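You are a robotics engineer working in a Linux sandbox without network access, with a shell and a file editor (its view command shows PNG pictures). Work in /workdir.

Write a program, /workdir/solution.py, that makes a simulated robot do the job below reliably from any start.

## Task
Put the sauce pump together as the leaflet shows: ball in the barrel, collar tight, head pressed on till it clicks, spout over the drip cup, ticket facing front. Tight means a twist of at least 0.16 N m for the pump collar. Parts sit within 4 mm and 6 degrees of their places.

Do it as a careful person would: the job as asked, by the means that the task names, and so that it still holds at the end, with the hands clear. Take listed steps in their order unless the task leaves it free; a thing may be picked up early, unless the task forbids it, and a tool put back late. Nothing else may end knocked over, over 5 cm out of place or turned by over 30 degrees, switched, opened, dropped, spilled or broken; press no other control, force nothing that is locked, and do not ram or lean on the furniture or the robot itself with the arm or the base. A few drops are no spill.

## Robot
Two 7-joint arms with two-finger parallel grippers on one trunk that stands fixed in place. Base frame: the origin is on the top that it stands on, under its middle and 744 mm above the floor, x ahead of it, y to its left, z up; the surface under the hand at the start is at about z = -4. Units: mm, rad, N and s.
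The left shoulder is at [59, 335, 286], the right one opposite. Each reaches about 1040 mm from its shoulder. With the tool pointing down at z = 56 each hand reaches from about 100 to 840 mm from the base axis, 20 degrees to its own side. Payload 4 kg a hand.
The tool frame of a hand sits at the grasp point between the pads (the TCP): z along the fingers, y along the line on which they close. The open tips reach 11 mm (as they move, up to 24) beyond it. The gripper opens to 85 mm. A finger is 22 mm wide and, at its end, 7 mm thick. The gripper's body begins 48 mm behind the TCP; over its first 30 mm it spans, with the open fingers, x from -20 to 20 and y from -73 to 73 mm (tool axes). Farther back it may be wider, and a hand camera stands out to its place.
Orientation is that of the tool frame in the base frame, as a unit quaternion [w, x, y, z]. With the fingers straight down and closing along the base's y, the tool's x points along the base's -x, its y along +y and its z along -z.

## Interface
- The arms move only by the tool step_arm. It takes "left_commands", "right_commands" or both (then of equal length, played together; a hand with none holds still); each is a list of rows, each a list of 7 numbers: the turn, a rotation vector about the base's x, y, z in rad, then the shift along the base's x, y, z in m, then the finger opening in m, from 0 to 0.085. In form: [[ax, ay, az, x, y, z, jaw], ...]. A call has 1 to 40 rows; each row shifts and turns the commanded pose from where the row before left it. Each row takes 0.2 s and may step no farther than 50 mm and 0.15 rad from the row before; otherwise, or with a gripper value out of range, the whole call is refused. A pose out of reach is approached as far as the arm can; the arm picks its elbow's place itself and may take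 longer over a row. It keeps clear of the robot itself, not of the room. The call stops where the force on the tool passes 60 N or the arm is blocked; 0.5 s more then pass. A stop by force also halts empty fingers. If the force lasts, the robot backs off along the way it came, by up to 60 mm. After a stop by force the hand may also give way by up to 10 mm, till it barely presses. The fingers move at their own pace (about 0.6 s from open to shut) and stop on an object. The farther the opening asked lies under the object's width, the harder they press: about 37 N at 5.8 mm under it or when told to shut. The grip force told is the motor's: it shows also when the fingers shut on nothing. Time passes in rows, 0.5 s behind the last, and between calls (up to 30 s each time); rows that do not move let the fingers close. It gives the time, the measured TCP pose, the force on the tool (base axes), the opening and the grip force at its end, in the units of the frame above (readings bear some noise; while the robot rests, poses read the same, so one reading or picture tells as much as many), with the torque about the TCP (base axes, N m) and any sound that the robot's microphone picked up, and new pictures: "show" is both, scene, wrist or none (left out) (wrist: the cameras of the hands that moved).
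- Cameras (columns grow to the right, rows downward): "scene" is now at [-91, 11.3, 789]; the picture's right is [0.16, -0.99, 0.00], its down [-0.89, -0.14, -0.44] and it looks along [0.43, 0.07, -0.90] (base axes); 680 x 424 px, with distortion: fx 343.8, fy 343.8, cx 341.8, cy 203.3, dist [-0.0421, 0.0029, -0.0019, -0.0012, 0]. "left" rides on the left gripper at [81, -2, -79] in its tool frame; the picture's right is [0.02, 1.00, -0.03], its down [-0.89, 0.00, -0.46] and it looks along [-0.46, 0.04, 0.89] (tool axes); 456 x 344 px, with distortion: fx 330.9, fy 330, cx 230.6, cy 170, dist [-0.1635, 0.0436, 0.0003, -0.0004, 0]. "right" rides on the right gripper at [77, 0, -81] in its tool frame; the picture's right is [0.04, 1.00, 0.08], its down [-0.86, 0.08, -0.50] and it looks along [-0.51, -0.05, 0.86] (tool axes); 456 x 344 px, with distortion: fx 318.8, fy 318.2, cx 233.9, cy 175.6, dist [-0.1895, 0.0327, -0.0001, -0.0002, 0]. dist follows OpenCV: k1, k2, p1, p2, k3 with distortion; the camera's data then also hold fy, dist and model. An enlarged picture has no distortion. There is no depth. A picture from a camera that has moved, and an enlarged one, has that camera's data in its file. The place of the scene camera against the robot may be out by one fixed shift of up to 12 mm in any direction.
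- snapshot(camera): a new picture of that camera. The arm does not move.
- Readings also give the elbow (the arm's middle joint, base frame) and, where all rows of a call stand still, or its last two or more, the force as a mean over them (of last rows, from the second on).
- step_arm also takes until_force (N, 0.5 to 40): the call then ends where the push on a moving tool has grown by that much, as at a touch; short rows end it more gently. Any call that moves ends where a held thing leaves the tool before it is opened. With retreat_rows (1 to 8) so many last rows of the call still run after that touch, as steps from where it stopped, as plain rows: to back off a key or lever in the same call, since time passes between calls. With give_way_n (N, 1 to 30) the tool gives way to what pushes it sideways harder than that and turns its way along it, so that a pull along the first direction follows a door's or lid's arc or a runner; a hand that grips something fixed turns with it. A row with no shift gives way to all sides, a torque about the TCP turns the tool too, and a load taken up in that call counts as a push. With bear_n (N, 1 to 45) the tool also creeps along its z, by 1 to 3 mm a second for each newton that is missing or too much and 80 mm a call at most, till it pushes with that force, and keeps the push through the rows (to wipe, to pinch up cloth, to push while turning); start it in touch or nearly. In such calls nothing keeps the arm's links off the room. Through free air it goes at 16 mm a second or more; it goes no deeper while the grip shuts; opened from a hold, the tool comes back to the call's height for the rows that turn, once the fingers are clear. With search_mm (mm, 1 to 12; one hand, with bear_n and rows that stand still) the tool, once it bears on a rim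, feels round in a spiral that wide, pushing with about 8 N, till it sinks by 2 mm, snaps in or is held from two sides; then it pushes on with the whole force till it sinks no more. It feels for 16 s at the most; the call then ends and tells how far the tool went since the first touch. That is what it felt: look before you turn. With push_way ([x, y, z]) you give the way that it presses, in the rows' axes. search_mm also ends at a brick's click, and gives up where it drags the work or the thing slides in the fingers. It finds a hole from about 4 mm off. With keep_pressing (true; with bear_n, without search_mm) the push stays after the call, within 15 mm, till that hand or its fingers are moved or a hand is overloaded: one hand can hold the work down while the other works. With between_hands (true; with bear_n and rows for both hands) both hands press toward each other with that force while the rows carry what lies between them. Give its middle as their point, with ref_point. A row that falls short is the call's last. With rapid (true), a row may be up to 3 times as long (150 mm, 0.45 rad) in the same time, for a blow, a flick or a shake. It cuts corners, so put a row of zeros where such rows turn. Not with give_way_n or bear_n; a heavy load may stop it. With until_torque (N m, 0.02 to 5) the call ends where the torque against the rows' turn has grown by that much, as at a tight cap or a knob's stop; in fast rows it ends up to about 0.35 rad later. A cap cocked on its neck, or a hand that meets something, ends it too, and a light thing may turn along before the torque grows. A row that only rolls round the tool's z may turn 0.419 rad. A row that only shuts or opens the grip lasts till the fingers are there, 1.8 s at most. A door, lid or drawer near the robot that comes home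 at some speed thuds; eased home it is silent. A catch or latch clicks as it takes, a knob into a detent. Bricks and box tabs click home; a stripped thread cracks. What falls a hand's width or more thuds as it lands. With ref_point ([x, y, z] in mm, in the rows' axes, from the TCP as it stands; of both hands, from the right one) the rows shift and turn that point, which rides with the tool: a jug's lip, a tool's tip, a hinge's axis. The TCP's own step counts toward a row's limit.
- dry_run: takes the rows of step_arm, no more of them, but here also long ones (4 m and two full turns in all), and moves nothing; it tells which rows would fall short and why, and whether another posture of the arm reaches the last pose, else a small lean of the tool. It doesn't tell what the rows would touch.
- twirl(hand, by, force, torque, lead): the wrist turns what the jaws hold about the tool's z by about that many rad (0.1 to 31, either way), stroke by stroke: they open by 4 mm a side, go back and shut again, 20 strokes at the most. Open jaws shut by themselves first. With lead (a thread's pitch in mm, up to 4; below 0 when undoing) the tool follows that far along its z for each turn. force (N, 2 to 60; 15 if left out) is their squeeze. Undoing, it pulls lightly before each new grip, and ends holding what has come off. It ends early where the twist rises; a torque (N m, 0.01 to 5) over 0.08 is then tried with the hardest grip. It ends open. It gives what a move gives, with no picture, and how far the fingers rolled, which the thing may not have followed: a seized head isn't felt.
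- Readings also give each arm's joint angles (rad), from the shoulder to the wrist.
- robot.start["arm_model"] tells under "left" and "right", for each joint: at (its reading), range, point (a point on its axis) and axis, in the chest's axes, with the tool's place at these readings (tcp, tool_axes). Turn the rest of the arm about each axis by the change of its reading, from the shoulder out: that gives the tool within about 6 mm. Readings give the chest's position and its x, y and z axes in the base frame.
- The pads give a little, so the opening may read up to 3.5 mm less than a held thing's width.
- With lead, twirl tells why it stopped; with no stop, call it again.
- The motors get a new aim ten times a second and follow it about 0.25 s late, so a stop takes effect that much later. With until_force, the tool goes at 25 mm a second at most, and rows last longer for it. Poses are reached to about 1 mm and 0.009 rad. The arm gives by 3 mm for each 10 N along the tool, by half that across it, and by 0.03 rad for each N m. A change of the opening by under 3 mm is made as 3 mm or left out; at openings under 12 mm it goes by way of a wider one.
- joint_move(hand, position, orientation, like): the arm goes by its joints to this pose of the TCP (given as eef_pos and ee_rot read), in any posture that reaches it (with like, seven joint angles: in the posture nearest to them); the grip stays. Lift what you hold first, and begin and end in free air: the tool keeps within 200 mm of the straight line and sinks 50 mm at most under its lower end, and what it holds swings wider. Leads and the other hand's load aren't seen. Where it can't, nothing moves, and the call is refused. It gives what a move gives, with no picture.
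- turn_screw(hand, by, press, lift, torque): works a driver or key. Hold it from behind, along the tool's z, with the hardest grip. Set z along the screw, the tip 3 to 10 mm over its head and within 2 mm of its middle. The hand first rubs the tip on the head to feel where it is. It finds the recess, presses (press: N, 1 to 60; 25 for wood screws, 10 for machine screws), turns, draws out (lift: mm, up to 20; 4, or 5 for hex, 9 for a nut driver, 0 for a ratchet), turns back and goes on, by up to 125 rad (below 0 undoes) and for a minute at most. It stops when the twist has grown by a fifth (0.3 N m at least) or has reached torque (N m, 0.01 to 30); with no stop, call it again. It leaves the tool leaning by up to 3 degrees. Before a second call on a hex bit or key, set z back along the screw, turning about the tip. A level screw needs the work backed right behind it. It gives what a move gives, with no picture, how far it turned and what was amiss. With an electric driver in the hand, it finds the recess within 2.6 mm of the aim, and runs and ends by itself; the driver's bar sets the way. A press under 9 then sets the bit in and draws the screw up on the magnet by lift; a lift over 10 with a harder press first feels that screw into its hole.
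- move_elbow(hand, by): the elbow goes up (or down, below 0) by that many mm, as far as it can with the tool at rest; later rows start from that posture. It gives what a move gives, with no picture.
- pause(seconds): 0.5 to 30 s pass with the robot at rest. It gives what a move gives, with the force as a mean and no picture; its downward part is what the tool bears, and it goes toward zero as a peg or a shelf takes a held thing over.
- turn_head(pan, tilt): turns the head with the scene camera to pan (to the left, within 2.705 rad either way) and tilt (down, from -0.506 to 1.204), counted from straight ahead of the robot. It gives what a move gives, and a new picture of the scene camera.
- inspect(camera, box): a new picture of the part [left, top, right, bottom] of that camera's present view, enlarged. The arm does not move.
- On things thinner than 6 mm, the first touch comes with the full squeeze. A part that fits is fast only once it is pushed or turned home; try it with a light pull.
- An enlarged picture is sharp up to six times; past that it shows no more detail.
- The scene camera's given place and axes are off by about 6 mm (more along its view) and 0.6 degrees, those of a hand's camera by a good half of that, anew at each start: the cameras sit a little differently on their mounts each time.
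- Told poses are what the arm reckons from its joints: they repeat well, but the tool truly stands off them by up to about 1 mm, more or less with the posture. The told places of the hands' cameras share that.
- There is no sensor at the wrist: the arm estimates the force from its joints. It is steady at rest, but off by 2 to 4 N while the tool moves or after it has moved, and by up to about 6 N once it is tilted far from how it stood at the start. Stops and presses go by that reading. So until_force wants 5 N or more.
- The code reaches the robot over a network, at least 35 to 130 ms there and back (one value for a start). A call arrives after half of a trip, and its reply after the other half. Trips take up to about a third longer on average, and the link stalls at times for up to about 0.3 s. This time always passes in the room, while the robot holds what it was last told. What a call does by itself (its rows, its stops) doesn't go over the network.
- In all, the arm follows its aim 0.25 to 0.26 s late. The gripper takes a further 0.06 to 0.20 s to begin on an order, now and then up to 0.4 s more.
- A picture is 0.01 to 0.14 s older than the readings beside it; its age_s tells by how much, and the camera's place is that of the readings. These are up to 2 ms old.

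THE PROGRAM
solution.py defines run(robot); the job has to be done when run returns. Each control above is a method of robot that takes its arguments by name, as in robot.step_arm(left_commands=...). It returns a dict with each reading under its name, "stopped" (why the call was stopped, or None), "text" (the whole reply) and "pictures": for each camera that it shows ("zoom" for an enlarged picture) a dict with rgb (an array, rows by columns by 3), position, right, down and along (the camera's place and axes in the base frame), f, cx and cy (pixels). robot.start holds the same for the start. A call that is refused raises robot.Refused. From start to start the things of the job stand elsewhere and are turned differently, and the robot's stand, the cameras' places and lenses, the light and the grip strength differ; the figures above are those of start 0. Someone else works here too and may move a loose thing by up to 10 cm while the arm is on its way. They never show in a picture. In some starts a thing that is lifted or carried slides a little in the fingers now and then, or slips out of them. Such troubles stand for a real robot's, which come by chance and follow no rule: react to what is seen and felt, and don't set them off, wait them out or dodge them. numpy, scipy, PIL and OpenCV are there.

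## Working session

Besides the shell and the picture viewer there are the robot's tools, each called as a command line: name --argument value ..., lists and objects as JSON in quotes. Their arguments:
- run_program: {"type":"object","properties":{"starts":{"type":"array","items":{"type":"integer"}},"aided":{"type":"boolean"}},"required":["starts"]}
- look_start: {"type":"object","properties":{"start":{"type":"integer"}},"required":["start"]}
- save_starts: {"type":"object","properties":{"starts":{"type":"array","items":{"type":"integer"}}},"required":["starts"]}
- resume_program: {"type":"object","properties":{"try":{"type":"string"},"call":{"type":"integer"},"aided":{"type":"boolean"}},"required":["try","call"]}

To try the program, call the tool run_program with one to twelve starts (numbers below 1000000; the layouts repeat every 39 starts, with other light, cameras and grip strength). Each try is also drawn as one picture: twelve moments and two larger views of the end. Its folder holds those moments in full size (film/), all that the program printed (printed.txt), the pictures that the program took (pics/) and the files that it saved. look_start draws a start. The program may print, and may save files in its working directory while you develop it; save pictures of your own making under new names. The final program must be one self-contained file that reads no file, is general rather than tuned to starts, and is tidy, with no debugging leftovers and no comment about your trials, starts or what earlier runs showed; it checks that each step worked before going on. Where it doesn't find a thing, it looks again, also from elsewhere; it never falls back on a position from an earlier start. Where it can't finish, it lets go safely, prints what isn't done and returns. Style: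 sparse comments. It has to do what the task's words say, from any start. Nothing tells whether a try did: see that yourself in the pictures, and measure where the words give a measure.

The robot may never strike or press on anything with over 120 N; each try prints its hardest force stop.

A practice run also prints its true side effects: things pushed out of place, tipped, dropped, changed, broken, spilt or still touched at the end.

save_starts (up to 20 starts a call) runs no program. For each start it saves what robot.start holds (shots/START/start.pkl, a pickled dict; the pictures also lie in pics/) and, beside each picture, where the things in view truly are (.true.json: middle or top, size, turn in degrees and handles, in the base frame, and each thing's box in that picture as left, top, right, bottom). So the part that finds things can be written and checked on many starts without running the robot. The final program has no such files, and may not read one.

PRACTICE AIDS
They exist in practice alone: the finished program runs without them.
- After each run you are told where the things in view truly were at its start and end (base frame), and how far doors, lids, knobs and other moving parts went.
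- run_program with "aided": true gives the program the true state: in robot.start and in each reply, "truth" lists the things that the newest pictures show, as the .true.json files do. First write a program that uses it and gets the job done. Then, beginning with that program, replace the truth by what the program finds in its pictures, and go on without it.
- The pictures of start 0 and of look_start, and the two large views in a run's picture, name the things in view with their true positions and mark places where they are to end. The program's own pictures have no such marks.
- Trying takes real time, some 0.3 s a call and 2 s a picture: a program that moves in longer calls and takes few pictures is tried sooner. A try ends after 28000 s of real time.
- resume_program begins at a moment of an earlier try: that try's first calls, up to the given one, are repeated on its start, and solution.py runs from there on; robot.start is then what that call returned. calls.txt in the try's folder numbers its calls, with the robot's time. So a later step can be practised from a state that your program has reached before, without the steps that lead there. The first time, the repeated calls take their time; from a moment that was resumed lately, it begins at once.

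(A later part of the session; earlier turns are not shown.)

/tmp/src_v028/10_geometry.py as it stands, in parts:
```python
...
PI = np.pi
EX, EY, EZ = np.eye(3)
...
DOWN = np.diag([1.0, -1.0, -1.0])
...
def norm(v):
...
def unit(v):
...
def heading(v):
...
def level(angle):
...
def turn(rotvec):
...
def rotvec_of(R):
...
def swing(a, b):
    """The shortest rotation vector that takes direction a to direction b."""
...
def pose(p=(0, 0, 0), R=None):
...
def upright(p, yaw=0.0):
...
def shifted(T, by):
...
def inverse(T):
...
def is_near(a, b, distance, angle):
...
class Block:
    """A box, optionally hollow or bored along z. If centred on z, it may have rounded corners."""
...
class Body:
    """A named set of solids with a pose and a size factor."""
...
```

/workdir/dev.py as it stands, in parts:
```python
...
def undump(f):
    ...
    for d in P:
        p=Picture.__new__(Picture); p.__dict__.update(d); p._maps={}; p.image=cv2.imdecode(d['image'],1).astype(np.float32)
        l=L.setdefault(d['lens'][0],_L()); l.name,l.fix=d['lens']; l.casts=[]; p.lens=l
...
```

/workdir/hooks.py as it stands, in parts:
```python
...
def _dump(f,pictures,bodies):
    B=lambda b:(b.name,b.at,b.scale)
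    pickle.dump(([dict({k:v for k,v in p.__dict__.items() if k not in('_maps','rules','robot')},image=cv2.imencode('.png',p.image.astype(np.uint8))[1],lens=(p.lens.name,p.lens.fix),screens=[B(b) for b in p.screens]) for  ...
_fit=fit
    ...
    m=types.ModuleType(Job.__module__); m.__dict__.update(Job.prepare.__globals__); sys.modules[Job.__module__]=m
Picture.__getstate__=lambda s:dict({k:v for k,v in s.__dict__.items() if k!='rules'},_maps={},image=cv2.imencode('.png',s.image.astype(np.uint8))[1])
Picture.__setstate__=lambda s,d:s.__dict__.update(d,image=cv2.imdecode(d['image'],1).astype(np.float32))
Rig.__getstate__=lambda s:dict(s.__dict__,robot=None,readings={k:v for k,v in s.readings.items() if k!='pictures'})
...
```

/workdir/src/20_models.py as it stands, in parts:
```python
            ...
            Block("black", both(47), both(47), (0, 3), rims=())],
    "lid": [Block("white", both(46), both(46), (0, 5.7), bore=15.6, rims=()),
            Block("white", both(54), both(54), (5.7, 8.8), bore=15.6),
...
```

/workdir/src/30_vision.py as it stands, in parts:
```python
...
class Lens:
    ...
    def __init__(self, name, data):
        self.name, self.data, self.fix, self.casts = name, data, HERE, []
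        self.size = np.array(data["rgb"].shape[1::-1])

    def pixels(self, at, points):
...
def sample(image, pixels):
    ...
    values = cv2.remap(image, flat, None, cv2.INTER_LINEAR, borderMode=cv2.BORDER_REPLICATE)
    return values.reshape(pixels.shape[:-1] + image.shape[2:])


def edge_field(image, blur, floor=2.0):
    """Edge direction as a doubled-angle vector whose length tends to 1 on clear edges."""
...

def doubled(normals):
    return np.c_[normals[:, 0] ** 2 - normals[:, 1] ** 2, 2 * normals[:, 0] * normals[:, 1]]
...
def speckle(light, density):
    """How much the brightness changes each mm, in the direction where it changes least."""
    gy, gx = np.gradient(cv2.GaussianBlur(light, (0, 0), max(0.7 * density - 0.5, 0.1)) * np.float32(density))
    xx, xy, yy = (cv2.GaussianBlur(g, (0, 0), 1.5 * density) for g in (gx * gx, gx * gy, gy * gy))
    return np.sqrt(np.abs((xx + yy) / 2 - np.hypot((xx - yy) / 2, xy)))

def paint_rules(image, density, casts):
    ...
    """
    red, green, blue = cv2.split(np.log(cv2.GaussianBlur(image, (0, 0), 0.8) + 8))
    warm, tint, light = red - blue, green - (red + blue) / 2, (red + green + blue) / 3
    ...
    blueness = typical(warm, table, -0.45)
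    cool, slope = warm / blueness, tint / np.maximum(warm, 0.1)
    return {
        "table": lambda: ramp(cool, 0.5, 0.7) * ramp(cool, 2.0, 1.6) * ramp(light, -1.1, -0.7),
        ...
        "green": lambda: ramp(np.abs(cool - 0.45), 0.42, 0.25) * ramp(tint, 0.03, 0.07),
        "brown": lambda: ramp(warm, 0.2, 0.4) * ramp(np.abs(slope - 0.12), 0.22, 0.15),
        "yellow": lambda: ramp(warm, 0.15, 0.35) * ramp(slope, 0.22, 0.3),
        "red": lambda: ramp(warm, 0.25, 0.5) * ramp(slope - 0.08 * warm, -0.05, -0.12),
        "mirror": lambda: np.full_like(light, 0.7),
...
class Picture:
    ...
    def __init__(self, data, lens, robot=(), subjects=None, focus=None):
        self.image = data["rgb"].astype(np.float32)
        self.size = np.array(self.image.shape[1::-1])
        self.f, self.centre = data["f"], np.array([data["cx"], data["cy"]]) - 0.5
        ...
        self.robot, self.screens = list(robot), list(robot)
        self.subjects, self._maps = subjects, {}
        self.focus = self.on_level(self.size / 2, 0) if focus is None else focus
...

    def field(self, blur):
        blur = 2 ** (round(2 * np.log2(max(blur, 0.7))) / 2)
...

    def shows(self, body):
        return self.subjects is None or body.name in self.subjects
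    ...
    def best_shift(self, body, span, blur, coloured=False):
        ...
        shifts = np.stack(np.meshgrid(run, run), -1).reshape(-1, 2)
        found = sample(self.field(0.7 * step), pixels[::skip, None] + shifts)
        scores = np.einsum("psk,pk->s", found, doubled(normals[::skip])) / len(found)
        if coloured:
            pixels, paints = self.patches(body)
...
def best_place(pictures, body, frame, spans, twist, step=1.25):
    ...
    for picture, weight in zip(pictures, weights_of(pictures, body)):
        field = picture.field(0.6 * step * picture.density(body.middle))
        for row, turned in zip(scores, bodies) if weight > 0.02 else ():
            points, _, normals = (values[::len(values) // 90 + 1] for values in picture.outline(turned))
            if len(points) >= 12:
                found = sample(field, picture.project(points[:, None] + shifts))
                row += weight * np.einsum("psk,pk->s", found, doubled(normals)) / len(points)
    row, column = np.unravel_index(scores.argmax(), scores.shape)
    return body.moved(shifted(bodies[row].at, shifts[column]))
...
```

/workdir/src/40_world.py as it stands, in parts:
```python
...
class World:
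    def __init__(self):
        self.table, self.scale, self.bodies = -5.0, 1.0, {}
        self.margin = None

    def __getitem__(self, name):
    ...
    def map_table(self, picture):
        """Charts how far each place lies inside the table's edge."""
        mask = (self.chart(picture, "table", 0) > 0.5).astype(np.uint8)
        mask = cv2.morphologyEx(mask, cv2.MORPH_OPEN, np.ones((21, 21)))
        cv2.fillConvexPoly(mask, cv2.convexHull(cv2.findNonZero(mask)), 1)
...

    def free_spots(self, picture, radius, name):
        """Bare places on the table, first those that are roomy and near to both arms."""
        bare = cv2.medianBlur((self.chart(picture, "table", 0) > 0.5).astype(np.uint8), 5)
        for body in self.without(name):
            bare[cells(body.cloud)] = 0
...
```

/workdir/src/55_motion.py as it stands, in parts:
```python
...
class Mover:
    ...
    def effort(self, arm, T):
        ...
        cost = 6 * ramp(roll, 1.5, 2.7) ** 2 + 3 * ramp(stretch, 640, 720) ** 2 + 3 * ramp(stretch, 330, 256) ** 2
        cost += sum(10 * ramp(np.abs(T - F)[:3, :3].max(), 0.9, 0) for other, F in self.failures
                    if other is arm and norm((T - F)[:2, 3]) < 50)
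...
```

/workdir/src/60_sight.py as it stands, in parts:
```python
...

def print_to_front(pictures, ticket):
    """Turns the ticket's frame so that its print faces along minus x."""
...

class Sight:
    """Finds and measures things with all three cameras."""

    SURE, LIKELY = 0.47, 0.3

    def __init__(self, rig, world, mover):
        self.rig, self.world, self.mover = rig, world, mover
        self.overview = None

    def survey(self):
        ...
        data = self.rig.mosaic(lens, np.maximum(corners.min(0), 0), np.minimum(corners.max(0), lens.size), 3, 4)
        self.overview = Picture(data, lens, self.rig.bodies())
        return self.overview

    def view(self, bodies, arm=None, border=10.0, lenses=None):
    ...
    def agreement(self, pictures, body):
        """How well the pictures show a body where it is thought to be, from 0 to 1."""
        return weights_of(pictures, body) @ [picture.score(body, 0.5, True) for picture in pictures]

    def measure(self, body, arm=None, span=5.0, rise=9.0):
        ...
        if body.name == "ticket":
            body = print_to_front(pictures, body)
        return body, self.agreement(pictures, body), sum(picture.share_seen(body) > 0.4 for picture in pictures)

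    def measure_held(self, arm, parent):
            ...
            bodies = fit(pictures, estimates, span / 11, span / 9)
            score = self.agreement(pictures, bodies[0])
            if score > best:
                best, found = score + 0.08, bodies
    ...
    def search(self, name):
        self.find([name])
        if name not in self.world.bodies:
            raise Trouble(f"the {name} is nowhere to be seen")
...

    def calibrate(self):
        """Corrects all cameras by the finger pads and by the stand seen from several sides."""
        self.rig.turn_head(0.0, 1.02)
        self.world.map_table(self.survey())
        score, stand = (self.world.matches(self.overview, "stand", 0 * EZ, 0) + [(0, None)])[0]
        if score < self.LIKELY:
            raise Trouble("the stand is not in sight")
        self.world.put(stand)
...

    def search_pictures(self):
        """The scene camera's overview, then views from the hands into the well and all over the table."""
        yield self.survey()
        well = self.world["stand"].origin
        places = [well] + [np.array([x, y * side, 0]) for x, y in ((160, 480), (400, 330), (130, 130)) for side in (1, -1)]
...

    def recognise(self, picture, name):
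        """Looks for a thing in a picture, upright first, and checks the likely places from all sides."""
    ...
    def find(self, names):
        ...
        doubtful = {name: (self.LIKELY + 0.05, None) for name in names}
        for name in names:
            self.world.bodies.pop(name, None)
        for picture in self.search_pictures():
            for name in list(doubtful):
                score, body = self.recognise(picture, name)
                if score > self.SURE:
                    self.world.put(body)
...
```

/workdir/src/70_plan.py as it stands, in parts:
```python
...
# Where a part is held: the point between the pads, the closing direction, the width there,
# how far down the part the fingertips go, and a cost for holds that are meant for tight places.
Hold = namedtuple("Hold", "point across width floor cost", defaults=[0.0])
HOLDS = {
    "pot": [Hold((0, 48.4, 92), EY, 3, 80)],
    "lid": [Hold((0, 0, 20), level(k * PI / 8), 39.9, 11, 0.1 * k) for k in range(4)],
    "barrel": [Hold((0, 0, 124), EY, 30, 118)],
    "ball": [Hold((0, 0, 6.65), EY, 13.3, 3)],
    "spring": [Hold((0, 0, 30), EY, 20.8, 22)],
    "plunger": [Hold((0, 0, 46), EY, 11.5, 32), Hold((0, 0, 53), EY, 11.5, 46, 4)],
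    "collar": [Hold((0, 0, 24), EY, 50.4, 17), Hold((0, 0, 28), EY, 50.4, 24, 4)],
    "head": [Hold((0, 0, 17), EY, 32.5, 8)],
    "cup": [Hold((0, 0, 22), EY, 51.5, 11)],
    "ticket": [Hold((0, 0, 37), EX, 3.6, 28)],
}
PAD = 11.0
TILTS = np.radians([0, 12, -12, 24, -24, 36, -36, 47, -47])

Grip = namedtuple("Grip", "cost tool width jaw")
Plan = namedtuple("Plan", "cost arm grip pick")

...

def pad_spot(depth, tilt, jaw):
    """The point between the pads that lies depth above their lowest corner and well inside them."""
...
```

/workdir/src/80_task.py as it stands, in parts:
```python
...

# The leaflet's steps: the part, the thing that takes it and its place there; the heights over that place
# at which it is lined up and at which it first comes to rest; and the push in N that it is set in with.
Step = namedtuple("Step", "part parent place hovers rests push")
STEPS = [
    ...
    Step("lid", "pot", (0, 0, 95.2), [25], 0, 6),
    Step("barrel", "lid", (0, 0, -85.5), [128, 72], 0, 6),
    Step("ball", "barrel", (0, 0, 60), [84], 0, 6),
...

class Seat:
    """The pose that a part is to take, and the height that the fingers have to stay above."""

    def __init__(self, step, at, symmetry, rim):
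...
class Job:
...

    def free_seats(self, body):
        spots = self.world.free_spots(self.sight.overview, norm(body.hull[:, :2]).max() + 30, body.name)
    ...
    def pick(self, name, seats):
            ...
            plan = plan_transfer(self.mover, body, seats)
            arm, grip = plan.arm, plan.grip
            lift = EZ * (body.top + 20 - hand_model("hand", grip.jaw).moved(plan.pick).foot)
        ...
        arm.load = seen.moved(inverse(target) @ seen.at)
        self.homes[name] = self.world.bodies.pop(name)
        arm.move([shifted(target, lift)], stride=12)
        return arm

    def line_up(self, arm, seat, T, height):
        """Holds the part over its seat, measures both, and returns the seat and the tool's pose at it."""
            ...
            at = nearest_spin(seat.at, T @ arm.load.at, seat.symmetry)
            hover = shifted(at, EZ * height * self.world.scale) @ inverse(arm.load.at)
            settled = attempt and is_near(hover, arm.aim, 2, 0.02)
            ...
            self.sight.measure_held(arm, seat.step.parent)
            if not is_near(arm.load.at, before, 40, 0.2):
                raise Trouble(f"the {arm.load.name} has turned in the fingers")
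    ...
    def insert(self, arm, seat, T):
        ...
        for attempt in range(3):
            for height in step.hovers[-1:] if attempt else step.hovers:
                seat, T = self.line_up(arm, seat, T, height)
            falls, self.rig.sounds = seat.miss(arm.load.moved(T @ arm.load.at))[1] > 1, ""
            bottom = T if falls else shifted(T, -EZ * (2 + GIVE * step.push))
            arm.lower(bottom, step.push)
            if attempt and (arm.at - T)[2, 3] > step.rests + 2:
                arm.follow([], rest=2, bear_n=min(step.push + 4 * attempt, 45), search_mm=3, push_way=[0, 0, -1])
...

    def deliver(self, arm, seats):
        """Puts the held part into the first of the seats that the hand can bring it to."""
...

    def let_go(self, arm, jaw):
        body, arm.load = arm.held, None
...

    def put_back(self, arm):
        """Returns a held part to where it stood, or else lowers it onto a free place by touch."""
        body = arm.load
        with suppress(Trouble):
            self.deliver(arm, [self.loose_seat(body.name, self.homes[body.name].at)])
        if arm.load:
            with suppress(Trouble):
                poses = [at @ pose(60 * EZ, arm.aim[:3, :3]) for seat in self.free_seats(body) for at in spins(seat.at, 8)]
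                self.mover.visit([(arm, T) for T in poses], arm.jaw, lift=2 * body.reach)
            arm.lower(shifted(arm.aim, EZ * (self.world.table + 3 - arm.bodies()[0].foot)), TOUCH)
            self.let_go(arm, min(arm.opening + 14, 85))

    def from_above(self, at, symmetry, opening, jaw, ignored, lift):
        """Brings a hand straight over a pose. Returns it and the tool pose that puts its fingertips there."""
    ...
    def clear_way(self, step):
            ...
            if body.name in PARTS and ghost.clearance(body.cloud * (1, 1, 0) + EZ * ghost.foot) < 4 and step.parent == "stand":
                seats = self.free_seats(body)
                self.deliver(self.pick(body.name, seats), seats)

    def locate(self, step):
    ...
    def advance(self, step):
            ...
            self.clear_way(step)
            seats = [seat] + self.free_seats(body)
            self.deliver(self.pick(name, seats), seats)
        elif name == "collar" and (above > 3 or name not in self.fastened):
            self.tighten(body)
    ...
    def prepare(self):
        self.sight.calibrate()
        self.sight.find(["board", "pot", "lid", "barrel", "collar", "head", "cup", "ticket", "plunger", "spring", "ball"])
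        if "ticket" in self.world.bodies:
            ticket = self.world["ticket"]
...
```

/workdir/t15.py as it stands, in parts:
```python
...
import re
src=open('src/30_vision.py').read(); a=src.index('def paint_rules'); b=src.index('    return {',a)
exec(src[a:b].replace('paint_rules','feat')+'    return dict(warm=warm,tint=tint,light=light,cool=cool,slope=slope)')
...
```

```bash
cd /workdir && ./ap.sh <<'EOF'
sub('30','''"white": lambda: ramp(np.abs(cool), 0.5, 0.25) * ramp(tint, 0.08, 0.04) * ramp(light, -0.6, -0.15),''','''"white": lambda: ramp(np.abs(cool + 0.15), 0.65, 0.4) * ramp(tint + 0.1 * cool, 0.08, 0.04) * ramp(light, -0.7, -0.25),''')
sub('30','''    def best_shift(self, body, span, blur, coloured=False):
        """The picture shift within span mm that matches the body best, and its score."""''','''    def best_shift(self, body, span, blur, coloured=0.0):
        """The picture shift within span mm that matches the body best, and its score with colours given a weight."""''')
sub('30','''            scores *= np.vstack(matches).mean(0) if matches else 0''','''            scores *= 1 + coloured * (np.vstack(matches).mean(0) - 1) if matches else 0''')
sub('30','def score(self, body, blur=0.6, coloured=False):','def score(self, body, blur=0.6, coloured=0.0):')
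EOF
cat > t19.py <<'EOF'
import glob,pickle,re,collections
from dev import *
R=collections.defaultdict(list)
for d in sorted(glob.glob('runs/029*')):
    for l in list(open(d+'/o.txt'))[:230]:
        g=re.search(r' m(\d+) (\w+) ([-0-9.]+).*tilt ([0-9.]+) err \[(.*)\]',l)
        if g and g[2] not in('rest','board'):
            pics,bodies,*_=undump(f'{d}/m/{g[1]}.pkl')
            if not pics: continue
            e=np.array(g[5].split(),float); b=bodies[0]; w=weights_of(pics,b)
            s=[w@[p.score(b,0.5,c) for p in pics] for c in (1,0.7)]
            ok=np.abs(e).max()<7 and float(g[4])<170
            if ok or e[2]>-6: R[g[2],ok].append((float(g[3]),*s))
for k in sorted(R):
    a=np.sort(R[k],0); print(k,len(a),*(a[:3] if k[1] else a[-3:]).T)
EOF
time python3 t19.py
```

```text
('ball', np.False_) 3 [0.02 0.14 0.34] [0.02 0.14 0.33] [0.05 0.23 0.43]
('ball', True) 22 [0.47 0.5  0.51] [0.47 0.5  0.51] [0.49 0.53 0.54]
('barrel', np.False_) 9 [0.25 0.26 0.27] [0.25 0.26 0.31] [0.27 0.29 0.34]
('barrel', True) 44 [0.49 0.49 0.51] [0.51 0.51 0.55] [0.55 0.55 0.59]
('collar', True) 41 [0.53 0.59 0.62] [0.53 0.59 0.62] [0.57 0.64 0.65]
('cup', np.False_) 83 [0.43 0.43 0.53] [0.44 0.44 0.48] [0.46 0.48 0.5 ]
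('cup', True) 55 [0.21 0.22 0.23] [0.55 0.56 0.57] [0.58 0.61 0.62]
('head', np.False_) 2 [0. 0.] [0. 0.] [-0. -0.]
('head', True) 49 [0.56 0.59 0.61] [0.56 0.59 0.61] [0.58 0.61 0.61]
('lid', np.False_) 7 [0.32 0.83 0.84] [0.33 0.84 0.85] [0.34 0.84 0.86]
('lid', True) 47 [0.54 0.75 0.77] [0.55 0.74 0.76] [0.56 0.75 0.78]
('plunger', True) 39 [0.33 0.35 0.41] [0.33 0.35 0.41] [0.37 0.39 0.46]
('pot', np.False_) 1 [0.04] [0.04] [0.08]
('pot', True) 38 [0.72 0.76 0.77] [0.59 0.6  0.77] [0.61 0.63 0.77]
('spring', np.False_) 1 [0.11] [0.07] [0.1]
('spring', True) 26 [0.53 0.53 0.54] [0.53 0.53 0.54] [0.56 0.57 0.57]
('ticket', np.False_) 1 [0.37] [0.37] [0.41]
('ticket', True) 48 [0.38 0.44 0.47] [0.38 0.44 0.47] [0.39 0.48 0.5 ]
real	0m39.317s
user	0m38.350s
sys	0m1.048s
```

```bash
cd /workdir && ./ap.sh <<'EOF'
sub('60','picture.score(body, 0.5, True) for picture in pictures]','picture.score(body, 0.5, 0.85) for picture in pictures]')
sub('60','''        return body, self.agreement(pictures, body), sum(picture.share_seen(body) > 0.4 for picture in pictures)
''','''        elif not LOOKS[body.name].symmetry and abs(body.axis[2]) < 0.9:
            body = body.moved(body.at @ upright(0, heading(-body.at[2, :3])))
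        score = self.agreement(pictures, body) * (body.foot > self.world.table - 4)
        return body, score, sum(picture.share_seen(body) > 0.4 for picture in pictures)

    def settle(self, body):
        """Roughly finds the pose of a thing that may lie aslant on something."""
        pictures = self.view([body], None, 25)
        for axis in (EX, EY, EZ, EX, EY) if pictures else ():
            frame = upright(body.middle, heading(body.at[:3, np.abs(body.at[2, :3]).argmin()]))
            body = best_place(pictures, body, frame, (8, 8, 13), 0.45 * axis, 2.5)
        return body
''')
cut('60','    def recognise(self, picture, name):','        for name in names:\n            self.world.bodies.pop','''    def recognise(self, picture, name, aslant):
        """Looks for a thing in a picture, upright first, and checks the likely places from all sides."""
        best = 0.0, None
        for lying in [0 * EZ] + LOOKS[name].lying:
            matches = self.world.matches(picture, name, lying)
            for score, guess in matches[:3]:
                if score > max(0.17, 0.55 * matches[0][0]):
                    body, score, views = self.measure(guess)
                    if aslant and score < self.CLEAR:
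                        other = self.measure(self.settle(guess))
                        body, score, views = other if other[1] > score + 0.1 else (body, score, views)
                    if score > max(best[0], self.LIKELY) and (views < 2 or score < self.SURE):
                        with suppress(Trouble):
                            body, score, views = self.look_down_on(body)
                    if views and score > best[0]:
                        best = score, body
            if best[0] > (self.CLEAR if aslant else self.SURE):
                break
        return best

    def find(self, names, aslant=False):
        """Searches for things anew, till it is sure of each or has looked everywhere."""
        doubtful = {name: (self.LIKELY + 0.05, None) for name in names}
''')
sub('60','self.recognise(picture, name)\n','self.recognise(picture, name, aslant)\n')
sub('60','        self.find([name])\n','        self.find([name], aslant=name != "ball")\n')
sub('60','SURE, LIKELY = 0.47, 0.3','CLEAR, SURE, LIKELY = 0.65, 0.48, 0.3')

cut('70','HOLDS = {','Grip = namedtuple','''HOLDS = {
    "pot": [Hold((0, 48.4, 92), EY, 3, 80), Hold((0, -48.4, 92), EY, 3, 80, 1)],
    "lid": [Hold((0, 0, 20), level(k * PI / 8), 39.9, 11, 0.1 * k) for k in range(4)],
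    "barrel": [Hold((0, 0, 124), EY, 30, 118), Hold((0, 0, 85), EY, 30, 60, 10)],
    "ball": [Hold((0, 0, 6.65), EY, 13.3, 3)],
    "spring": [Hold((0, 0, 30), EY, 20.8, 22), Hold((0, 0, 20), EY, 20.8, 9, 10)],
    "plunger": [Hold((0, 0, 46), EY, 11.5, 32), Hold((0, 0, 53), EY, 11.5, 46, 4), Hold((0, 0, 28), EY, 11.5, 15, 10)],
    "collar": [Hold((0, 0, 24), EY, 50.4, 17), Hold((0, 0, 28), EY, 50.4, 24, 4), Hold((0, 0, 12), EY, 50.4, 3, 6)],
    "head": [Hold((0, 0, 17), EY, 32.5, 8), Hold((-30, 0, 16.5), EZ, 8.4, -20)],
    "cup": [Hold((0, 0, 22), EY, 51.5, 11), Hold((0, 0, 8), EY, 46, 99)],
    "ticket": [Hold((0, 0, 37), EX, 3.6, 28), Hold((0, 0, 38), EY, 52.2, 16, 10)],
}
SLENDER = "barrel", "ball", "spring", "plunger", "ticket"
PAD, LEAN = 11.0, 0.96
TILTS = [sign * tilt for tilt in (0, 0.21, 0.42, 0.63, 0.8, LEAN) for sign in (1, -1)][1:]

''')
cut('70','def pad_spot(depth, tilt, jaw):',None,'''def pad_spots(limits, width):
    """Good points between the pads to hold a part at, each with a cost.

    No pad's corner passes the limits, which are (way in the tool's axes, distance from the point).
    """
    x = np.linspace(-10, 10, 41)
    depths = [(limit - PAD * abs(way[0]) + x * way[0]) / max(way[2], 0.05) for way, limit in limits if way[2] > -0.1]
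    depth = np.clip(np.min(depths, 0), 0.01, 14)
    risk = 1 / depth + 1 / (PAD - np.abs(x))
    best = risk.argmin()
    return [(np.array([x[k], 0, fingertip(width) - depth[k]]), 2 * risk[k] + abs(x[k] - x[best]))
            for k in range(best % 10, len(x), 10) if abs(k - best) <= 10 and risk[k] < min(1.6 * risk[best], 2.5)]


def grips_on(body):
    """The ways to hold a body as it lies, with the tool's pose in the body's frame, plainest first."""
    down, grips = -EZ if is_upright(body) else -body.at[2, :3], []
    for hold, side, tilt in itertools.product(HOLDS[body.name], (1, -1), TILTS):
        point, width, y = np.multiply(hold.point, body.scale), hold.width * body.scale, side * hold.across
        height = body.point(hold.point)[2] - body.foot
        limits = [(-EZ, point[2] - hold.floor * body.scale), (down, height - min(0.2 * height, 2))]
        if abs(down @ y) < 0.45:
            z = turn(y * tilt) @ unit(down - y * (down @ y))
            R = np.column_stack([np.cross(y, z), y, z])
            for (spot, risk), gap in itertools.product(pad_spots([(way @ R, limit) for way, limit in limits], width), (7, 3)):
                cost = hold.cost + risk + 10 * tilt ** 2 + 2 * abs(tilt) + 0.5 * (7 - gap)
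                grips.append(Grip(cost, pose(point - R @ spot, R), width, max(width + 2 * gap, 12.5)))
    return sorted(grips, key=lambda grip: grip.cost)


def righted(load):
    """The turn of a held body when the hand leans as far as it can toward setting it upright."""
    R = DOWN @ load.at[:3, :3]
    lean = swing(R[:, 2], EZ)
    return turn(unit(lean) * min(norm(lean), LEAN)) @ R


def plan_transfer(mover, body, seat):
    """The best way to take a body to a seat or, with no seat, to take it so that it can be set down better."""
    best = Plan(np.inf, None, None, None)
    stances = spins(body.at, symmetry_of(body.name) if abs(body.axis[2]) > 0.9 else 1)
    for grip, arm in itertools.product(grips_on(body), mover.rig.arms):
        cost = grip.cost
        if not seat and body.name not in SLENDER:
            cost += 60 * max(np.arccos(np.clip(-grip.tool[2, 2], -1, 1)) - LEAN - 0.3, 0)
        if cost >= best.cost or hand_model("hand", grip.jaw).moved(body.at @ grip.tool).clearance(body.cloud, 2) < 0.5:
            continue
        picking, _, pick = mover.best_pose([(arm, at @ grip.tool) for at in stances], grip.jaw, [body.name], best.cost - cost)
        placing, place = 0.0, pick
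        if seat and pick is not None:
            options = seat.options(arm, grip.tool, grip.width)
            placing, _, place = mover.best_pose(options, grip.jaw, [body.name], best.cost - cost - picking)
        if place is not None:
            best = Plan(cost + picking + placing, arm, grip, pick)
    return best if best.arm else None


''')

sub('80','the heights over that place\n# at which it is lined up and at which it first comes to rest;','the heights over that place\n# at which it is lined up and from which on it is caught there;')
sub('80','"part parent place hovers rests push"','"part parent place hover catch push"')
import re
s=open('src/80_task.py').read()
s=s.replace('[128, 72]','128').replace('step.rests','step.catch'); s=re.sub(r'\), \[(\d+)\], ',r'), \1, ',s)
open('src/80_task.py','w').write(s)
cut('80','    def free_seats(self, body):','            arm, grip = plan.arm','''    def pick(self, name, seat):
        """Takes a part, if possible in a grip that suits its seat."""
        for _ in range(4):
            body = self.world[name]
            plan = seat and plan_transfer(self.mover, body, seat) or plan_transfer(self.mover, body, None)
            if not plan:
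                self.sight.search(name)
                raise Trouble(f"there is no way to grip the {name}")
''')
sub('80','def line_up(self, arm, seat, T, height):','def line_up(self, arm, seat, T):')
sub('80','EZ * height * self.world.scale','EZ * seat.step.hover * self.world.scale')
sub('80','''            if not is_near(arm.load.at, before, 40, 0.2):''','''            log('slide',(arm.load.at-before)[:3,3],np.degrees(rotvec_of(arm.load.at[:3,:3]@before[:3,:3].T)))
            if not is_near(arm.load.at, before, 40, 0.2):''')
sub('80','''            for height in step.hovers[-1:] if attempt else step.hovers:
                seat, T = self.line_up(arm, seat, T, height)
''','''            seat, T = self.line_up(arm, seat, T)
''')
cut('80','    def deliver(self, arm, seats):','    def let_go(self','''    def deliver(self, arm, seat):
        """Puts the held part into a seat, or aside if this grip does not allow that."""
        for gap in 14, 6:
            jaw = max(arm.opening + gap, 12.5)
            T = self.mover.best_pose(seat.options(arm, inverse(arm.load.at), arm.opening), jaw)[2]
            if T is not None:
                falls = self.insert(arm, seat, T)
                body = self.let_go(arm, jaw)
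                if falls:
                    self.world.put(body.moved(nearest_spin(seat.at, body.at, 0)))
                return
        self.set_down(arm, seat)

    def set_down(self, arm, seat=None):
        """Lowers the held part onto a free place, if possible one from where it can be taken to its seat."""
        load, jaw, options = arm.load, max(arm.opening + 12, 12.5), []
        body = load.moved(pose(R=self.homes[load.name].at[:3, :3] if load.name in SLENDER else righted(load)))
        centred = shifted(body.at, -np.r_[body.middle[:2], body.foot])
        spots = self.world.free_spots(self.sight.overview, body.reach + 20, load.name)
        for at in [at @ centred for spot in spots for at in spins(pose(spot), 8)]:
            T = at @ inverse(load.at)
            option = arm, shifted(T, EZ * max(self.world.table + 1.2 - hand_model("hand", jaw).moved(T).foot, 0))
            if self.mover.best_pose([option], jaw, limit=6)[1]:
                options.append(option)
                if seat and len(options) < 16 and plan_transfer(self.mover, load.moved(at), seat):
                    options = [option]
                    break
        _, T = self.mover.visit(options, arm.jaw, lift=30)
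        arm.lower(shifted(T, -2 * EZ), TOUCH)
        self.sight.refresh(self.let_go(arm, jaw).name)

''')
cut('80','    def put_back(self, arm):','    def from_above(self','''    def put_back(self, arm):
        """Gets rid of a held part: where it stood before, on a free place, or straight down."""
        name = arm.load.name
        with suppress(Trouble):
            self.deliver(arm, Seat(Step(name, None, None, 50, 0, TOUCH), self.homes[name].at, 1, self.world.table))
        if arm.load:
            with suppress(Trouble):
                self.set_down(arm)
        if arm.load:
            arm.lower(shifted(arm.aim, EZ * (self.world.table - arm.held.foot)), TOUCH)
            self.let_go(arm, arm.opening + 12)

''')
sub('80','''                seats = self.free_seats(body)
                self.deliver(self.pick(body.name, seats), seats)
''','''                self.set_down(self.pick(body.name, None))
''')
sub('80','''            if arm.load:
                self.deliver(arm, [self.seat(step)] * (arm.load.name == name) + self.free_seats(arm.load))
''','''            if arm.load and arm.load.name == name:
                self.deliver(arm, self.seat(step))
            elif arm.load:
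                self.set_down(arm)
''')
sub('80','''            seats = [seat] + self.free_seats(body)
            self.deliver(self.pick(name, seats), seats)
''','''            self.deliver(self.pick(name, seat), seat)
''')
EOF
cat >> hooks.py <<'EOF'

import resource,random,json
_fin=Job.finish
def _f(self):
    _fin(self); log('END maxrss',resource.getrusage(resource.RUSAGE_SELF).ru_maxrss//1024,'cpu',round(time.process_time()))
Job.finish=_f
_DROP=json.load(open('/workdir/drop.json')) if os.path.exists('/workdir/drop.json') else {}
_move=Arm.move
def _m(self,poses,stride=48.0):
    if self.load and len(poses)>3 and self.load.name in _DROP and random.random()<_DROP.pop(self.load.name):
        rows=self.rows(poses,stride)[:38]; k=random.randrange(1,len(rows)); rows=rows[:k]+[r[:6]+[min(self.opening+14,85)/1000] for r in rows[k:k+1]+[[0.0]*7]]
        self.rig.call('step_arm',**{self.side+'_commands':rows}); self.aim=self.at; log('DROP',self.load.name,self.at[:3,3])
        raise Trouble('dropped on purpose')
    return _move(self,poses,stride)
Arm.move=_m
EOF
cat > t20.py <<'EOF'
from st import *
import builtins,numpy as np
P=builtins.print
m,j=load('runs/029_start6/state_barrel.pkl')
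pics,bodies,readings=pickle.load(open('runs/029_start6/m/32.pkl','rb'))
b=j.world['barrel'].moved(bodies[0][1]); j.world.put(b)
m.plan_transfer(j.mover,b,j.seat(m.STEPS[2])); m.plan_transfer(j.mover,b,None)
P(j.sight.overview.image.shape)
for part in m.PARTS:
    m,j=load(f'runs/029_start5/state_{part}.pkl'); step=m.STEPS[m.PARTS.index(part)]
    b=j.world[part]; b=m.Body(part,m.SHAPES[part],b.at,b.scale); P('==',part); m.plan_transfer(j.mover,b,j.seat(step))
    spot=j.world.free_spots(j.sight.overview,b.reach+20,part)[0]
    for ly in m.LOOKS[part].lying:
        c=b.moved(m.upright(spot,0.3)@m.pose(R=m.turn(ly))); c=c.moved(m.shifted(c.at,m.EZ*(j.world.table-c.foot)))
        P(ly,spot); m.plan_transfer(j.mover,c,j.seat(step)); m.plan_transfer(j.mover,c,None)
EOF
python3 t20.py | sed 's/\[0 0s [0-9]*r\] plan//'
```

```text
 barrel 0.9r NONE
 barrel 0.2r left cost 10.8 grip 10.3 tilt 0 roll 0.8
(1254, 2016, 3)
== pot
 pot 0.0r left cost 1.9 grip 0.4 tilt 0 roll 0.4
[0.  1.6 0. ] [260.  264.   -1.2]
 pot 0.3r left cost 8.5 grip 6.7 tilt 36 roll 0.4
 pot 0.2r left cost 7.5 grip 6.7 tilt 36 roll 0.4
== lid
 lid 0.1r right cost 2.7 grip 0.4 tilt 0 roll -0.5
[0.  3.1 0. ] [274.  222.   -1.2]
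 lid 1.4r NONE
 lid 1.4r NONE
== barrel
 barrel 0.0r right cost 0.9 grip 0.5 tilt 0 roll -0.3
[0.  1.5 0. ] [330.  250.   -1.2]
 barrel 0.8r NONE
 barrel 0.0r left cost 1.3 grip 0.5 tilt 0 roll 0.4
== ball
 ball 0.1r right cost 1.5 grip 0.7 tilt 0 roll -1.4
== spring
 spring 0.0r right cost 1.1 grip 0.4 tilt 0 roll -0.1
[0.  1.6 0. ] [ 176.  -114.    -1.2]
 spring 0.6r NONE
 spring 0.0r left cost 1.7 grip 0.5 tilt 0 roll 1.5
== plunger
 plunger 0.0r right cost 0.9 grip 0.3 tilt 0 roll -0.0
[0.  1.7 0. ] [ 232.  -170.    -1.2]
 plunger 0.5r left cost 12.8 grip 9.3 tilt 46 roll -2.1
 plunger 0.0r left cost 1.7 grip 0.5 tilt 0 roll 1.5
== collar
 collar 0.4r left cost 4.3 grip 1.5 tilt 13 roll -1.5
[0.  3.1 0. ] [ 232.  -170.    -1.2]
 collar 4.9r NONE
 collar 0.4r left cost 68.8 grip 12.3 tilt 55 roll 1.5
[0.  1.6 0. ] [ 232.  -170.    -1.2]
 collar 0.3r right cost 8.0 grip 6.0 tilt 36 roll -0.2
 collar 0.0r right cost 3.8 grip 3.3 tilt 24 roll -0.3
== head
 head 0.0r left cost 2.2 grip 0.4 tilt 0 roll 0.7
[3.1 0.  0. ] [330.  236.   -1.2]
 head 0.2r NONE
 head 0.0r right cost 68.5 grip 11.9 tilt 55 roll -1.2
[1.6 0.  0. ] [330.  236.   -1.2]
 head 0.3r NONE
 head 0.0r right cost 20.2 grip 0.3 tilt 0 roll -0.8
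[-1.6 -0.  -0. ] [330.  236.   -1.2]
 head 0.2r NONE
 head 0.0r right cost 20.2 grip 0.3 tilt 0 roll -0.9
== cup
 cup 9.5r right cost 8.1 grip 5.7 tilt 36 roll 1.7
[0.  3.1 0. ] [ 232.  -170.    -1.2]
 cup 3.5r NONE
 cup 0.4r left cost 68.1 grip 11.5 tilt 55 roll 1.5
[0.  1.4 0. ] [ 232.  -170.    -1.2]
 cup 1.1r left cost 9.4 grip 5.8 tilt 36 roll -2.0
 cup 0.0r right cost 2.2 grip 1.3 tilt 12 roll -0.3
== ticket
 ticket 0.1r left cost 2.7 grip 0.4 tilt 0 roll -0.6
[0.  1.6 0. ] [ 232.  -170.    -1.2]
 ticket 0.2r NONE
 ticket 0.0r left cost 12.8 grip 11.6 tilt 0 roll 1.5
```

```bash
cd /workdir && grep -h " m[0-9]* ticket" runs/029_start[59]/o.txt | sed -E 's/ at \[[^]]*\]//; s/^\[[^]]*\]//' | cut -c1-100; python3 mv.py 29:9:49,50,52 k=0.8
```

```text
 m11 ticket 0.70 s0.54/0.67@1.0 l0.82/0.91@1.0 r0.50/0.62@0.6 tilt 0.3 err [ 0.  -0.7 -0.3]
 m49 ticket 0.87 s0.74/0.76@0.6 l0.93/0.94@1.0 r0.69/0.71@0.7 tilt 0.3 err [-0.1 -0.4  0.6]
 m50 ticket 0.74 s0.92/0.92@0.3 l0.70/0.89@0.8 r0.79/0.80@0.7 tilt 0.2 err [-0.2 -0.1  0.4]
 m51 ticket 0.88 s0.82/0.83@0.4 l0.89/0.89@0.9 r0.85/0.86@0.7 tilt 0.2 err [ 0.1 -0.1 -0. ]
 m52 ticket 0.80 s0.82/0.88@0.7 l0.02/0.72@0.2 r0.83/0.86@0.7 tilt 0.2 err [ 1.9  0.5 -1.7]
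 m11 ticket 0.47 s0.67/0.72@1.0 l0.43/0.52@1.0 r0.30/0.52@1.0 tilt 5.6 err [ 4.6  4.7 -5.1]
 m49 ticket 0.83 s0.64/0.64@0.6 l0.88/0.90@1.0 r0.77/0.85@1.0 tilt 1.0 err [1.  1.5 0.9]
 m50 ticket 0.82 s0.65/0.65@0.6 l0.86/0.90@1.0 r0.79/0.86@1.0 tilt 0.5 err [1.  0.7 0.8]
 m51 ticket 0.72 s0.88/0.88@0.2 l0.68/0.81@0.7 r0.76/0.79@0.7 tilt 0.1 err [0.5 0.7 0.7]
 m52 ticket 0.83 s0.82/0.82@0.3 l0.84/0.85@0.9 r0.80/0.80@0.7 tilt 3.2 err [ 0.1 -0.9  0.9]
 m53 ticket 0.87 s0.89/0.91@0.7 r0.84/0.84@0.7 tilt 3.1 err [ 0.8  0.4 -1. ]
```

View /workdir/v/a.png

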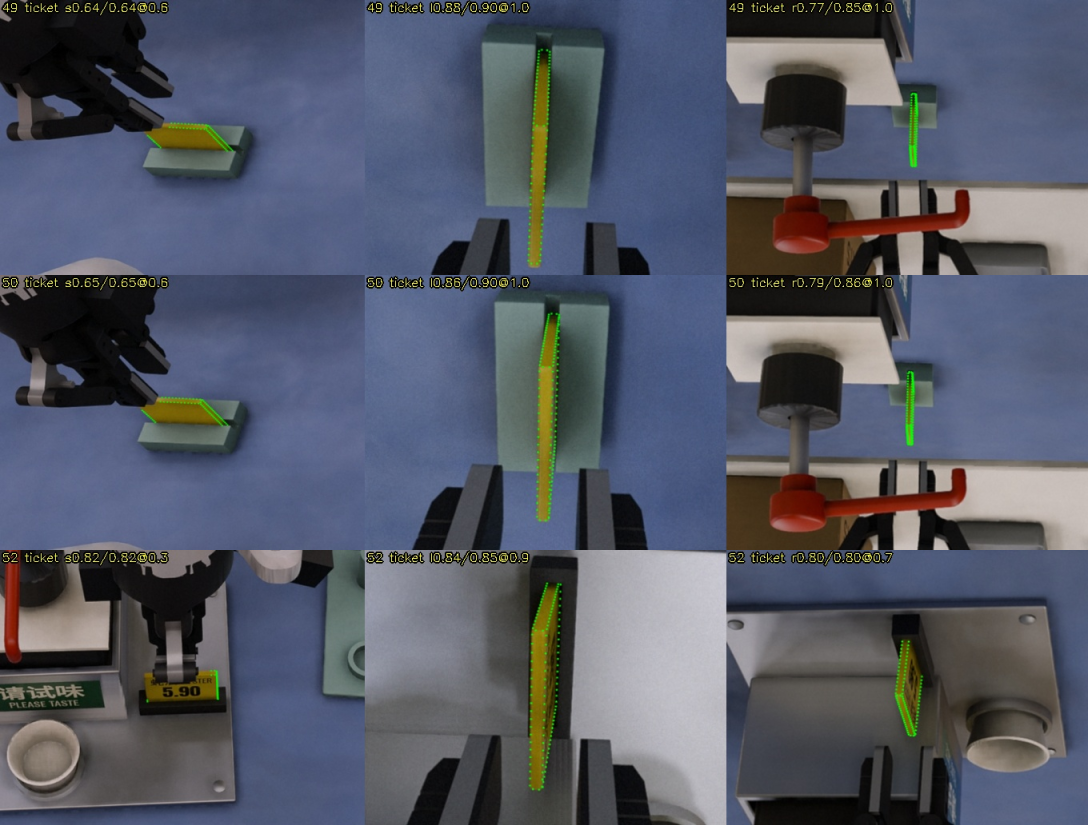

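```bash
cd /workdir && cat > t21.py <<'EOF'
import re
from dev import *
ims=[]
for d in sorted(glob.glob('runs/029*')):
    ls=[g for g in (re.search(r' m(\d+) ticket',l) for l in open(d+'/o.txt')) if g]
    if len(ls)<3: continue
    pics,(b,),*_=undump(f'{d}/m/{ls[-1][1]}.pkl')
    p=pics[0]
    z,y=np.meshgrid(np.arange(46,-2,-0.25),np.arange(28,-28,-0.25),indexing='ij')
    im=sample(p.image,p.project(b.point(np.dstack([-1.8+0*y,y,z]))))
    ims.append(im[...,::-1])
cv2.imwrite('v/a.png',np.hstack(ims))
EOF
python3 t21.py
```

```text
[ WARN:0@0.383] global loadsave.cpp:1063 imwrite_ Unsupported depth image for selected encoder is fallbacked to CV_8U.
```

View /workdir/v/a.png

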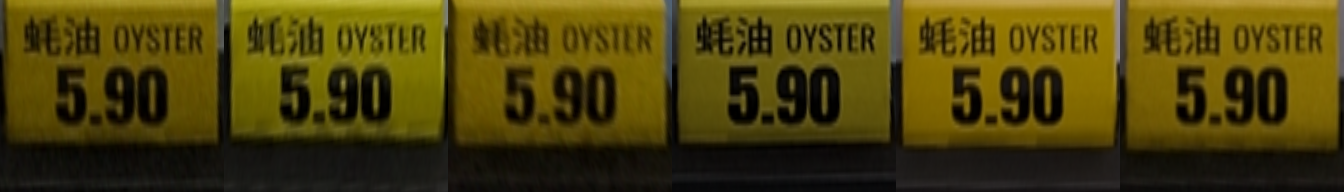

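```bash
cd /workdir && ./ap.sh <<'EOF'
cut('60','def print_to_front(pictures, ticket):','class Sight:','''def read_print(pictures, ticket):
    """Turns the ticket's frame so that its print faces along minus x, with the blank margin at the foot."""
    backward = inverted = 0.0
    y, z = np.mgrid[-20:21:2, 4:41:2].reshape(2, -1)
    for picture in pictures:
        facing = unit(picture.eye - ticket.middle) @ ticket.at[:3, 0]
        face = ticket.point(np.c_[np.full(len(y), 2 * np.sign(facing)), y, z])
        pixels = picture.project(face)
        seen = picture.inside(pixels) & in_sight(face, picture.eye, picture.others(ticket))
        foot, middle, top = (seen & (z > low) & (z < high) for low, high in ((3, 13), (15, 39), (31, 41)))
        if abs(facing) > 0.15 and middle.sum() > 75:
            light = sample(picture.image, pixels)[:, 1]
            ink = light < 0.7 * np.percentile(light[middle], 85)
            backward += facing * middle.mean() * (ramp(ink[middle].mean(), 0.03, 0.15) - 0.5)
            if min(foot.sum(), top.sum()) > 70:
                inverted += ink[foot].mean() - ink[top].mean()
    if inverted > 0.1:
        ticket = ticket.moved(ticket.at @ pose(EZ * ticket.height, turn(EX * PI)))
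    return ticket.moved(ticket.at @ upright(0, PI)) if backward > 0 else ticket


''')
sub('60','body = print_to_front(pictures, body)','body = read_print(pictures, body)')
sub('60','''            score = self.agreement(pictures, bodies[0])
''','''            if held.name == "ticket":
                bodies[0] = read_print(pictures, bodies[0])
            score = self.agreement(pictures, bodies[0])
''')
sub('20','''[Block("white", both(46), both(46), (0, 5.7), bore=15.6, rims=()),''','''[Block("white", both(46), both(46), (0, 5.7), wall=3, rims=()),''')
sub('70','''39.9, 11, 0.1 * k) for k in range(4)],''','''39.9, 11, 0.1 * k) for k in range(4)] + [Hold((0, 44.5, 1.5), EY, 3, 5)],''')
sub('70','''Hold((0, 0, 8), EY, 46, 99)''','''Hold((0, 0, 8), EY, 46, 14)''')
sub('70','''        limits = [(-EZ, point[2] - hold.floor * body.scale), (down, height - min(0.2 * height, 2))]
''','''        to_floor = hold.floor * body.scale - point[2]
        limits = [(EZ * np.sign(to_floor), abs(to_floor)), (down, height - min(0.2 * height, 2))]
''')
sub('70','''        if abs(down @ y) < 0.45:''','''        if abs(down @ y) < 0.45 and (to_floor < 0 or down[2] > 0.5):''')
sub('70','# how far down the part the fingertips go,','# how far along the part the fingertips go,')
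sub('80','''        self.homes[name] = self.world.bodies.pop(name)
''','''        self.homes[name] = Home(self.world.bodies.pop(name).at, target)
''')
sub('80','''pose(R=self.homes[load.name].at[:3, :3] if load.name in SLENDER else righted(load)))''','''self.homes[load.name].tool @ load.at if load.name in SLENDER else pose(R=righted(load)))''')
sub('80','''

class Seat:''','''
Home = namedtuple("Home", "at tool")  # the poses of a part and of the tool when it was picked up


class Seat:''')
sub('55','''        cost += sum(10''','''        cost += 6 * ramp(T[2, 2], -0.7, -0.5)
        cost += sum(10''')
# memory
sub('30','''    return values.reshape(pixels.shape[:-1] + image.shape[2:])''','''    return values.reshape(pixels.shape[:-1] + image.shape[2:]).astype(np.float32)''')
cut('30','def edge_field(image, blur, floor=2.0):','def doubled(','''def slopes(planes, smoothing, blur):
    """The local means of the products xx, xy and yy of the slopes in some image planes."""
    sums = np.zeros((3, *planes[0].shape), np.float32)
    for plane in planes:
        plane = cv2.GaussianBlur(plane.astype(np.float32), (0, 0), smoothing)
        gx, gy = (cv2.Sobel(plane, cv2.CV_32F, dx, 1 - dx, scale=1 / 8) for dx in (1, 0))
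        for total, a, b in zip(sums, (gx, gx, gy), (gx, gy, gy)):
            cv2.accumulateProduct(a, b, total)
    for total in sums:
        cv2.GaussianBlur(total / len(planes), (0, 0), blur, total)
    return sums


def edge_field(image, blur, floor=2.0):
    """Edge direction as a doubled-angle vector whose length tends to 1 on clear edges, packed in bytes."""
    xx, xy, yy = slopes(cv2.split(image), 0.8, blur)
    total = (xx + yy + floor ** 2 / max(blur, 1)) / 127
    return cv2.merge([(part / total + 128.5).astype(np.uint8) for part in (xx - yy, 2 * xy)])


''')
cut('30','    gy, gx = np.gradient(','    return np.sqrt(np.abs((xx + yy)','''    xx, xy, yy = slopes([light], max(0.7 * density - 0.6, 0.1), 1.5 * density)
''')
sub('30','return np.sqrt(np.abs((xx + yy) / 2 - np.hypot((xx - yy) / 2, xy)))','return np.sqrt(np.abs((xx + yy) / 2 - np.hypot((xx - yy) / 2, xy))) * float(density)')
sub('30','''cv2.split(np.log(cv2.GaussianBlur(image, (0, 0), 0.8) + 8))''','''(np.log(cv2.GaussianBlur(plane + np.float32(8), (0, 0), 0.8)) for plane in cv2.split(image))''')
sub('30','''    cool, slope = warm / blueness, tint / np.maximum(warm, 0.1)
    return {''','''    cool = warm / blueness

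    def slope():
        return tint / np.maximum(warm, 0.1)

    return {''')
s=open('src/30_vision.py').read()
s=s.replace('np.abs(slope - 0.12)','np.abs(slope() - 0.12)').replace('ramp(slope, 0.22','ramp(slope(), 0.22').replace('ramp(slope - 0.08','ramp(slope() - 0.08')
open('src/30_vision.py','w').write(s)
sub('30','data["rgb"].astype(np.float32)\n','data["rgb"]\n')
sub('30','self.subjects, self._maps = subjects, {}','self.subjects, self._fields, self._paints = subjects, {}, {}')
cut('30','    def field(self, blur):','    def shows(self','''    def alignment(self, pixels, normals, blur):
        """How well the picture's edges follow an outline. Each column of pixels is one place for it."""
        blur = 2 ** (round(2 * np.log2(max(blur, 0.7))) / 2)
        if blur not in self._fields:
            self._fields[blur] = edge_field(self.image, blur)
        return np.einsum("psk,pk->s", sample(self._fields[blur], pixels) - 128, doubled(normals)) / (127 * len(pixels))

    @cached_property
    def rules(self):
        return paint_rules(self.image, self.density(self.focus), self.lens.casts)

    def paint(self, name):
        if name not in self._paints:
            self._paints = dict(list(self._paints.items())[-2:])
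            self._paints[name] = self.rules[name]()
        return self._paints[name]

''')
sub('30','''        found = sample(self.field(0.7 * step), pixels[::skip, None] + shifts)
        scores = np.einsum("psk,pk->s", found, doubled(normals[::skip])) / len(found)
''','''        scores = self.alignment(pixels[::skip, None] + shifts, normals[::skip], 0.7 * step)
''')
sub('30','''        field = picture.field(0.6 * step * picture.density(body.middle))
''','''        blur = 0.6 * step * picture.density(body.middle)
''')
sub('30','''                found = sample(field, picture.project(points[:, None] + shifts))
                row += weight * np.einsum("psk,pk->s", found, doubled(normals)) / len(points)
''','''                row += weight * picture.alignment(picture.project(points[:, None] + shifts), normals, blur)
''')
# keep only the chart of bare table, not the overview
sub('40','''        self.margin = None
''','''        self.margin = self.bare = None
''')
sub('40','''        """Charts how far each place lies inside the table's edge."""
        mask = (self.chart(picture, "table", 0) > 0.5).astype(np.uint8)
''','''        """Charts where the table is bare, and how far each place lies inside its edge."""
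        mask = (self.chart(picture, "table", 0) > 0.5).astype(np.uint8)
        self.bare = cv2.medianBlur(mask, 5)
''')
sub('40','def free_spots(self, picture, radius, name):','def free_spots(self, radius):')
sub('40','''        bare = cv2.medianBlur((self.chart(picture, "table", 0) > 0.5).astype(np.uint8), 5)
        for body in self.without(name):''','''        bare = self.bare.copy()
        for body in self.without():''')
sub('80','self.world.free_spots(self.sight.overview, body.reach + 20, load.name)','self.world.free_spots(body.reach + 20)')
sub('60','''        self.overview = None
''','')
sub('60','''        self.overview = Picture(data, lens, self.rig.bodies())
        return self.overview
''','''        return Picture(data, lens, self.rig.bodies())
''')
sub('60','''    def calibrate(self):''','''    def calibrate(self, overview):''')
sub('60','''        self.rig.turn_head(0.0, 1.02)
        self.world.map_table(self.survey())
''','''        self.world.map_table(overview)
''')
s=open('src/60_sight.py').read().replace('self.overview','overview'); open('src/60_sight.py','w').write(s)
sub('60','''    def search_pictures(self):
        """The scene camera's overview, then views from the hands into the well and all over the table."""
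        yield self.survey()
''','''    def hand_views(self):
        """Pictures from the hands into the well and all over the table."""
''')
sub('60','def find(self, names, aslant=False):','def find(self, names, overview, aslant=False):')
sub('60','for picture in self.search_pictures():','for picture in itertools.chain([overview], self.hand_views()):')
sub('60','self.find([name], aslant=name != "ball")','self.find([name], self.survey(), aslant=name != "ball")')
sub('80','''        self.sight.calibrate()
        self.sight.find(["board", "pot", "lid", "barrel", "collar", "head", "cup", "ticket", "plunger", "spring", "ball"])
''','''        self.rig.turn_head(0.0, 1.02)
        self.sight.calibrate(self.sight.survey())
        self.sight.find(["board", "pot", "lid", "barrel", "collar", "head", "cup", "ticket", "plunger", "spring", "ball"],
                        self.sight.survey())
''')
EOF
sed -i "s/k not in('_maps','rules','robot')/k not in('_fields','_paints','rules','robot')/; s/_maps={},image/_fields={},_paints={},image/; s/image=cv2.imdecode(d\['image'\],1).astype(np.float32))/_fields={},_paints={},image=cv2.imdecode(d['image'],1))/" hooks.py
sed -i "s/p._maps={}; p.image=cv2.imdecode(d\['image'\],1).astype(np.float32)/p._fields={}; p._paints={}; p.image=cv2.imdecode(d['image'],1)/" dev.py
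./ap.sh </dev/null; python3 -c "import numpy,cv2,scipy;print(numpy.__version__,cv2.__version__)"; python3 t19.py | grep -E "ball|spring|plung"; cat > t22.py <<'EOF'
from st import *
import builtins,numpy as np,resource
P=builtins.print
R=lambda:resource.getrusage(resource.RUSAGE_SELF).ru_maxrss//1024
m,j=load('runs/029_start6/state_pot.pkl'); o=j.sight.overview; P(R())
j.world.map_table(o); P(R()); j.world.matches(o,'stand',0*m.EZ,0); P(R()); j.world.find_obstacles(o); P(R()); t=time.time()
for n in m.PARTS: r=j.world.matches(o,n,0*m.EZ); P(n,R(),[round(float(s),2) for s,_ in r[:3]])
P(time.time()-t)
EOF
python3 t22.py
```

```text
2.3.5 4.12.0
('ball', np.False_) 3 [0.02 0.14 0.34] [0.02 0.14 0.34] [0.04 0.23 0.43]
('ball', True) 22 [0.47 0.5  0.51] [0.47 0.5  0.51] [0.5  0.53 0.54]
('plunger', True) 39 [0.33 0.35 0.41] [0.33 0.35 0.41] [0.37 0.39 0.46]
('spring', np.False_) 1 [0.11] [0.07] [0.1]
('spring', True) 26 [0.53 0.53 0.54] [0.53 0.53 0.54] [0.56 0.57 0.57]
125
210
296
296
pot 296 [0.88]
lid 296 [0.9]
barrel 314 [0.79, 0.47, 0.32]
ball 323 [0.33]
spring 323 [0.55]
plunger 323 [0.6]
collar 323 [0.81, 0.41, -0.01]
head 323 [0.87]
cup 323 [0.91, 0.78]
ticket 323 [0.79]
12.065631866455078
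```

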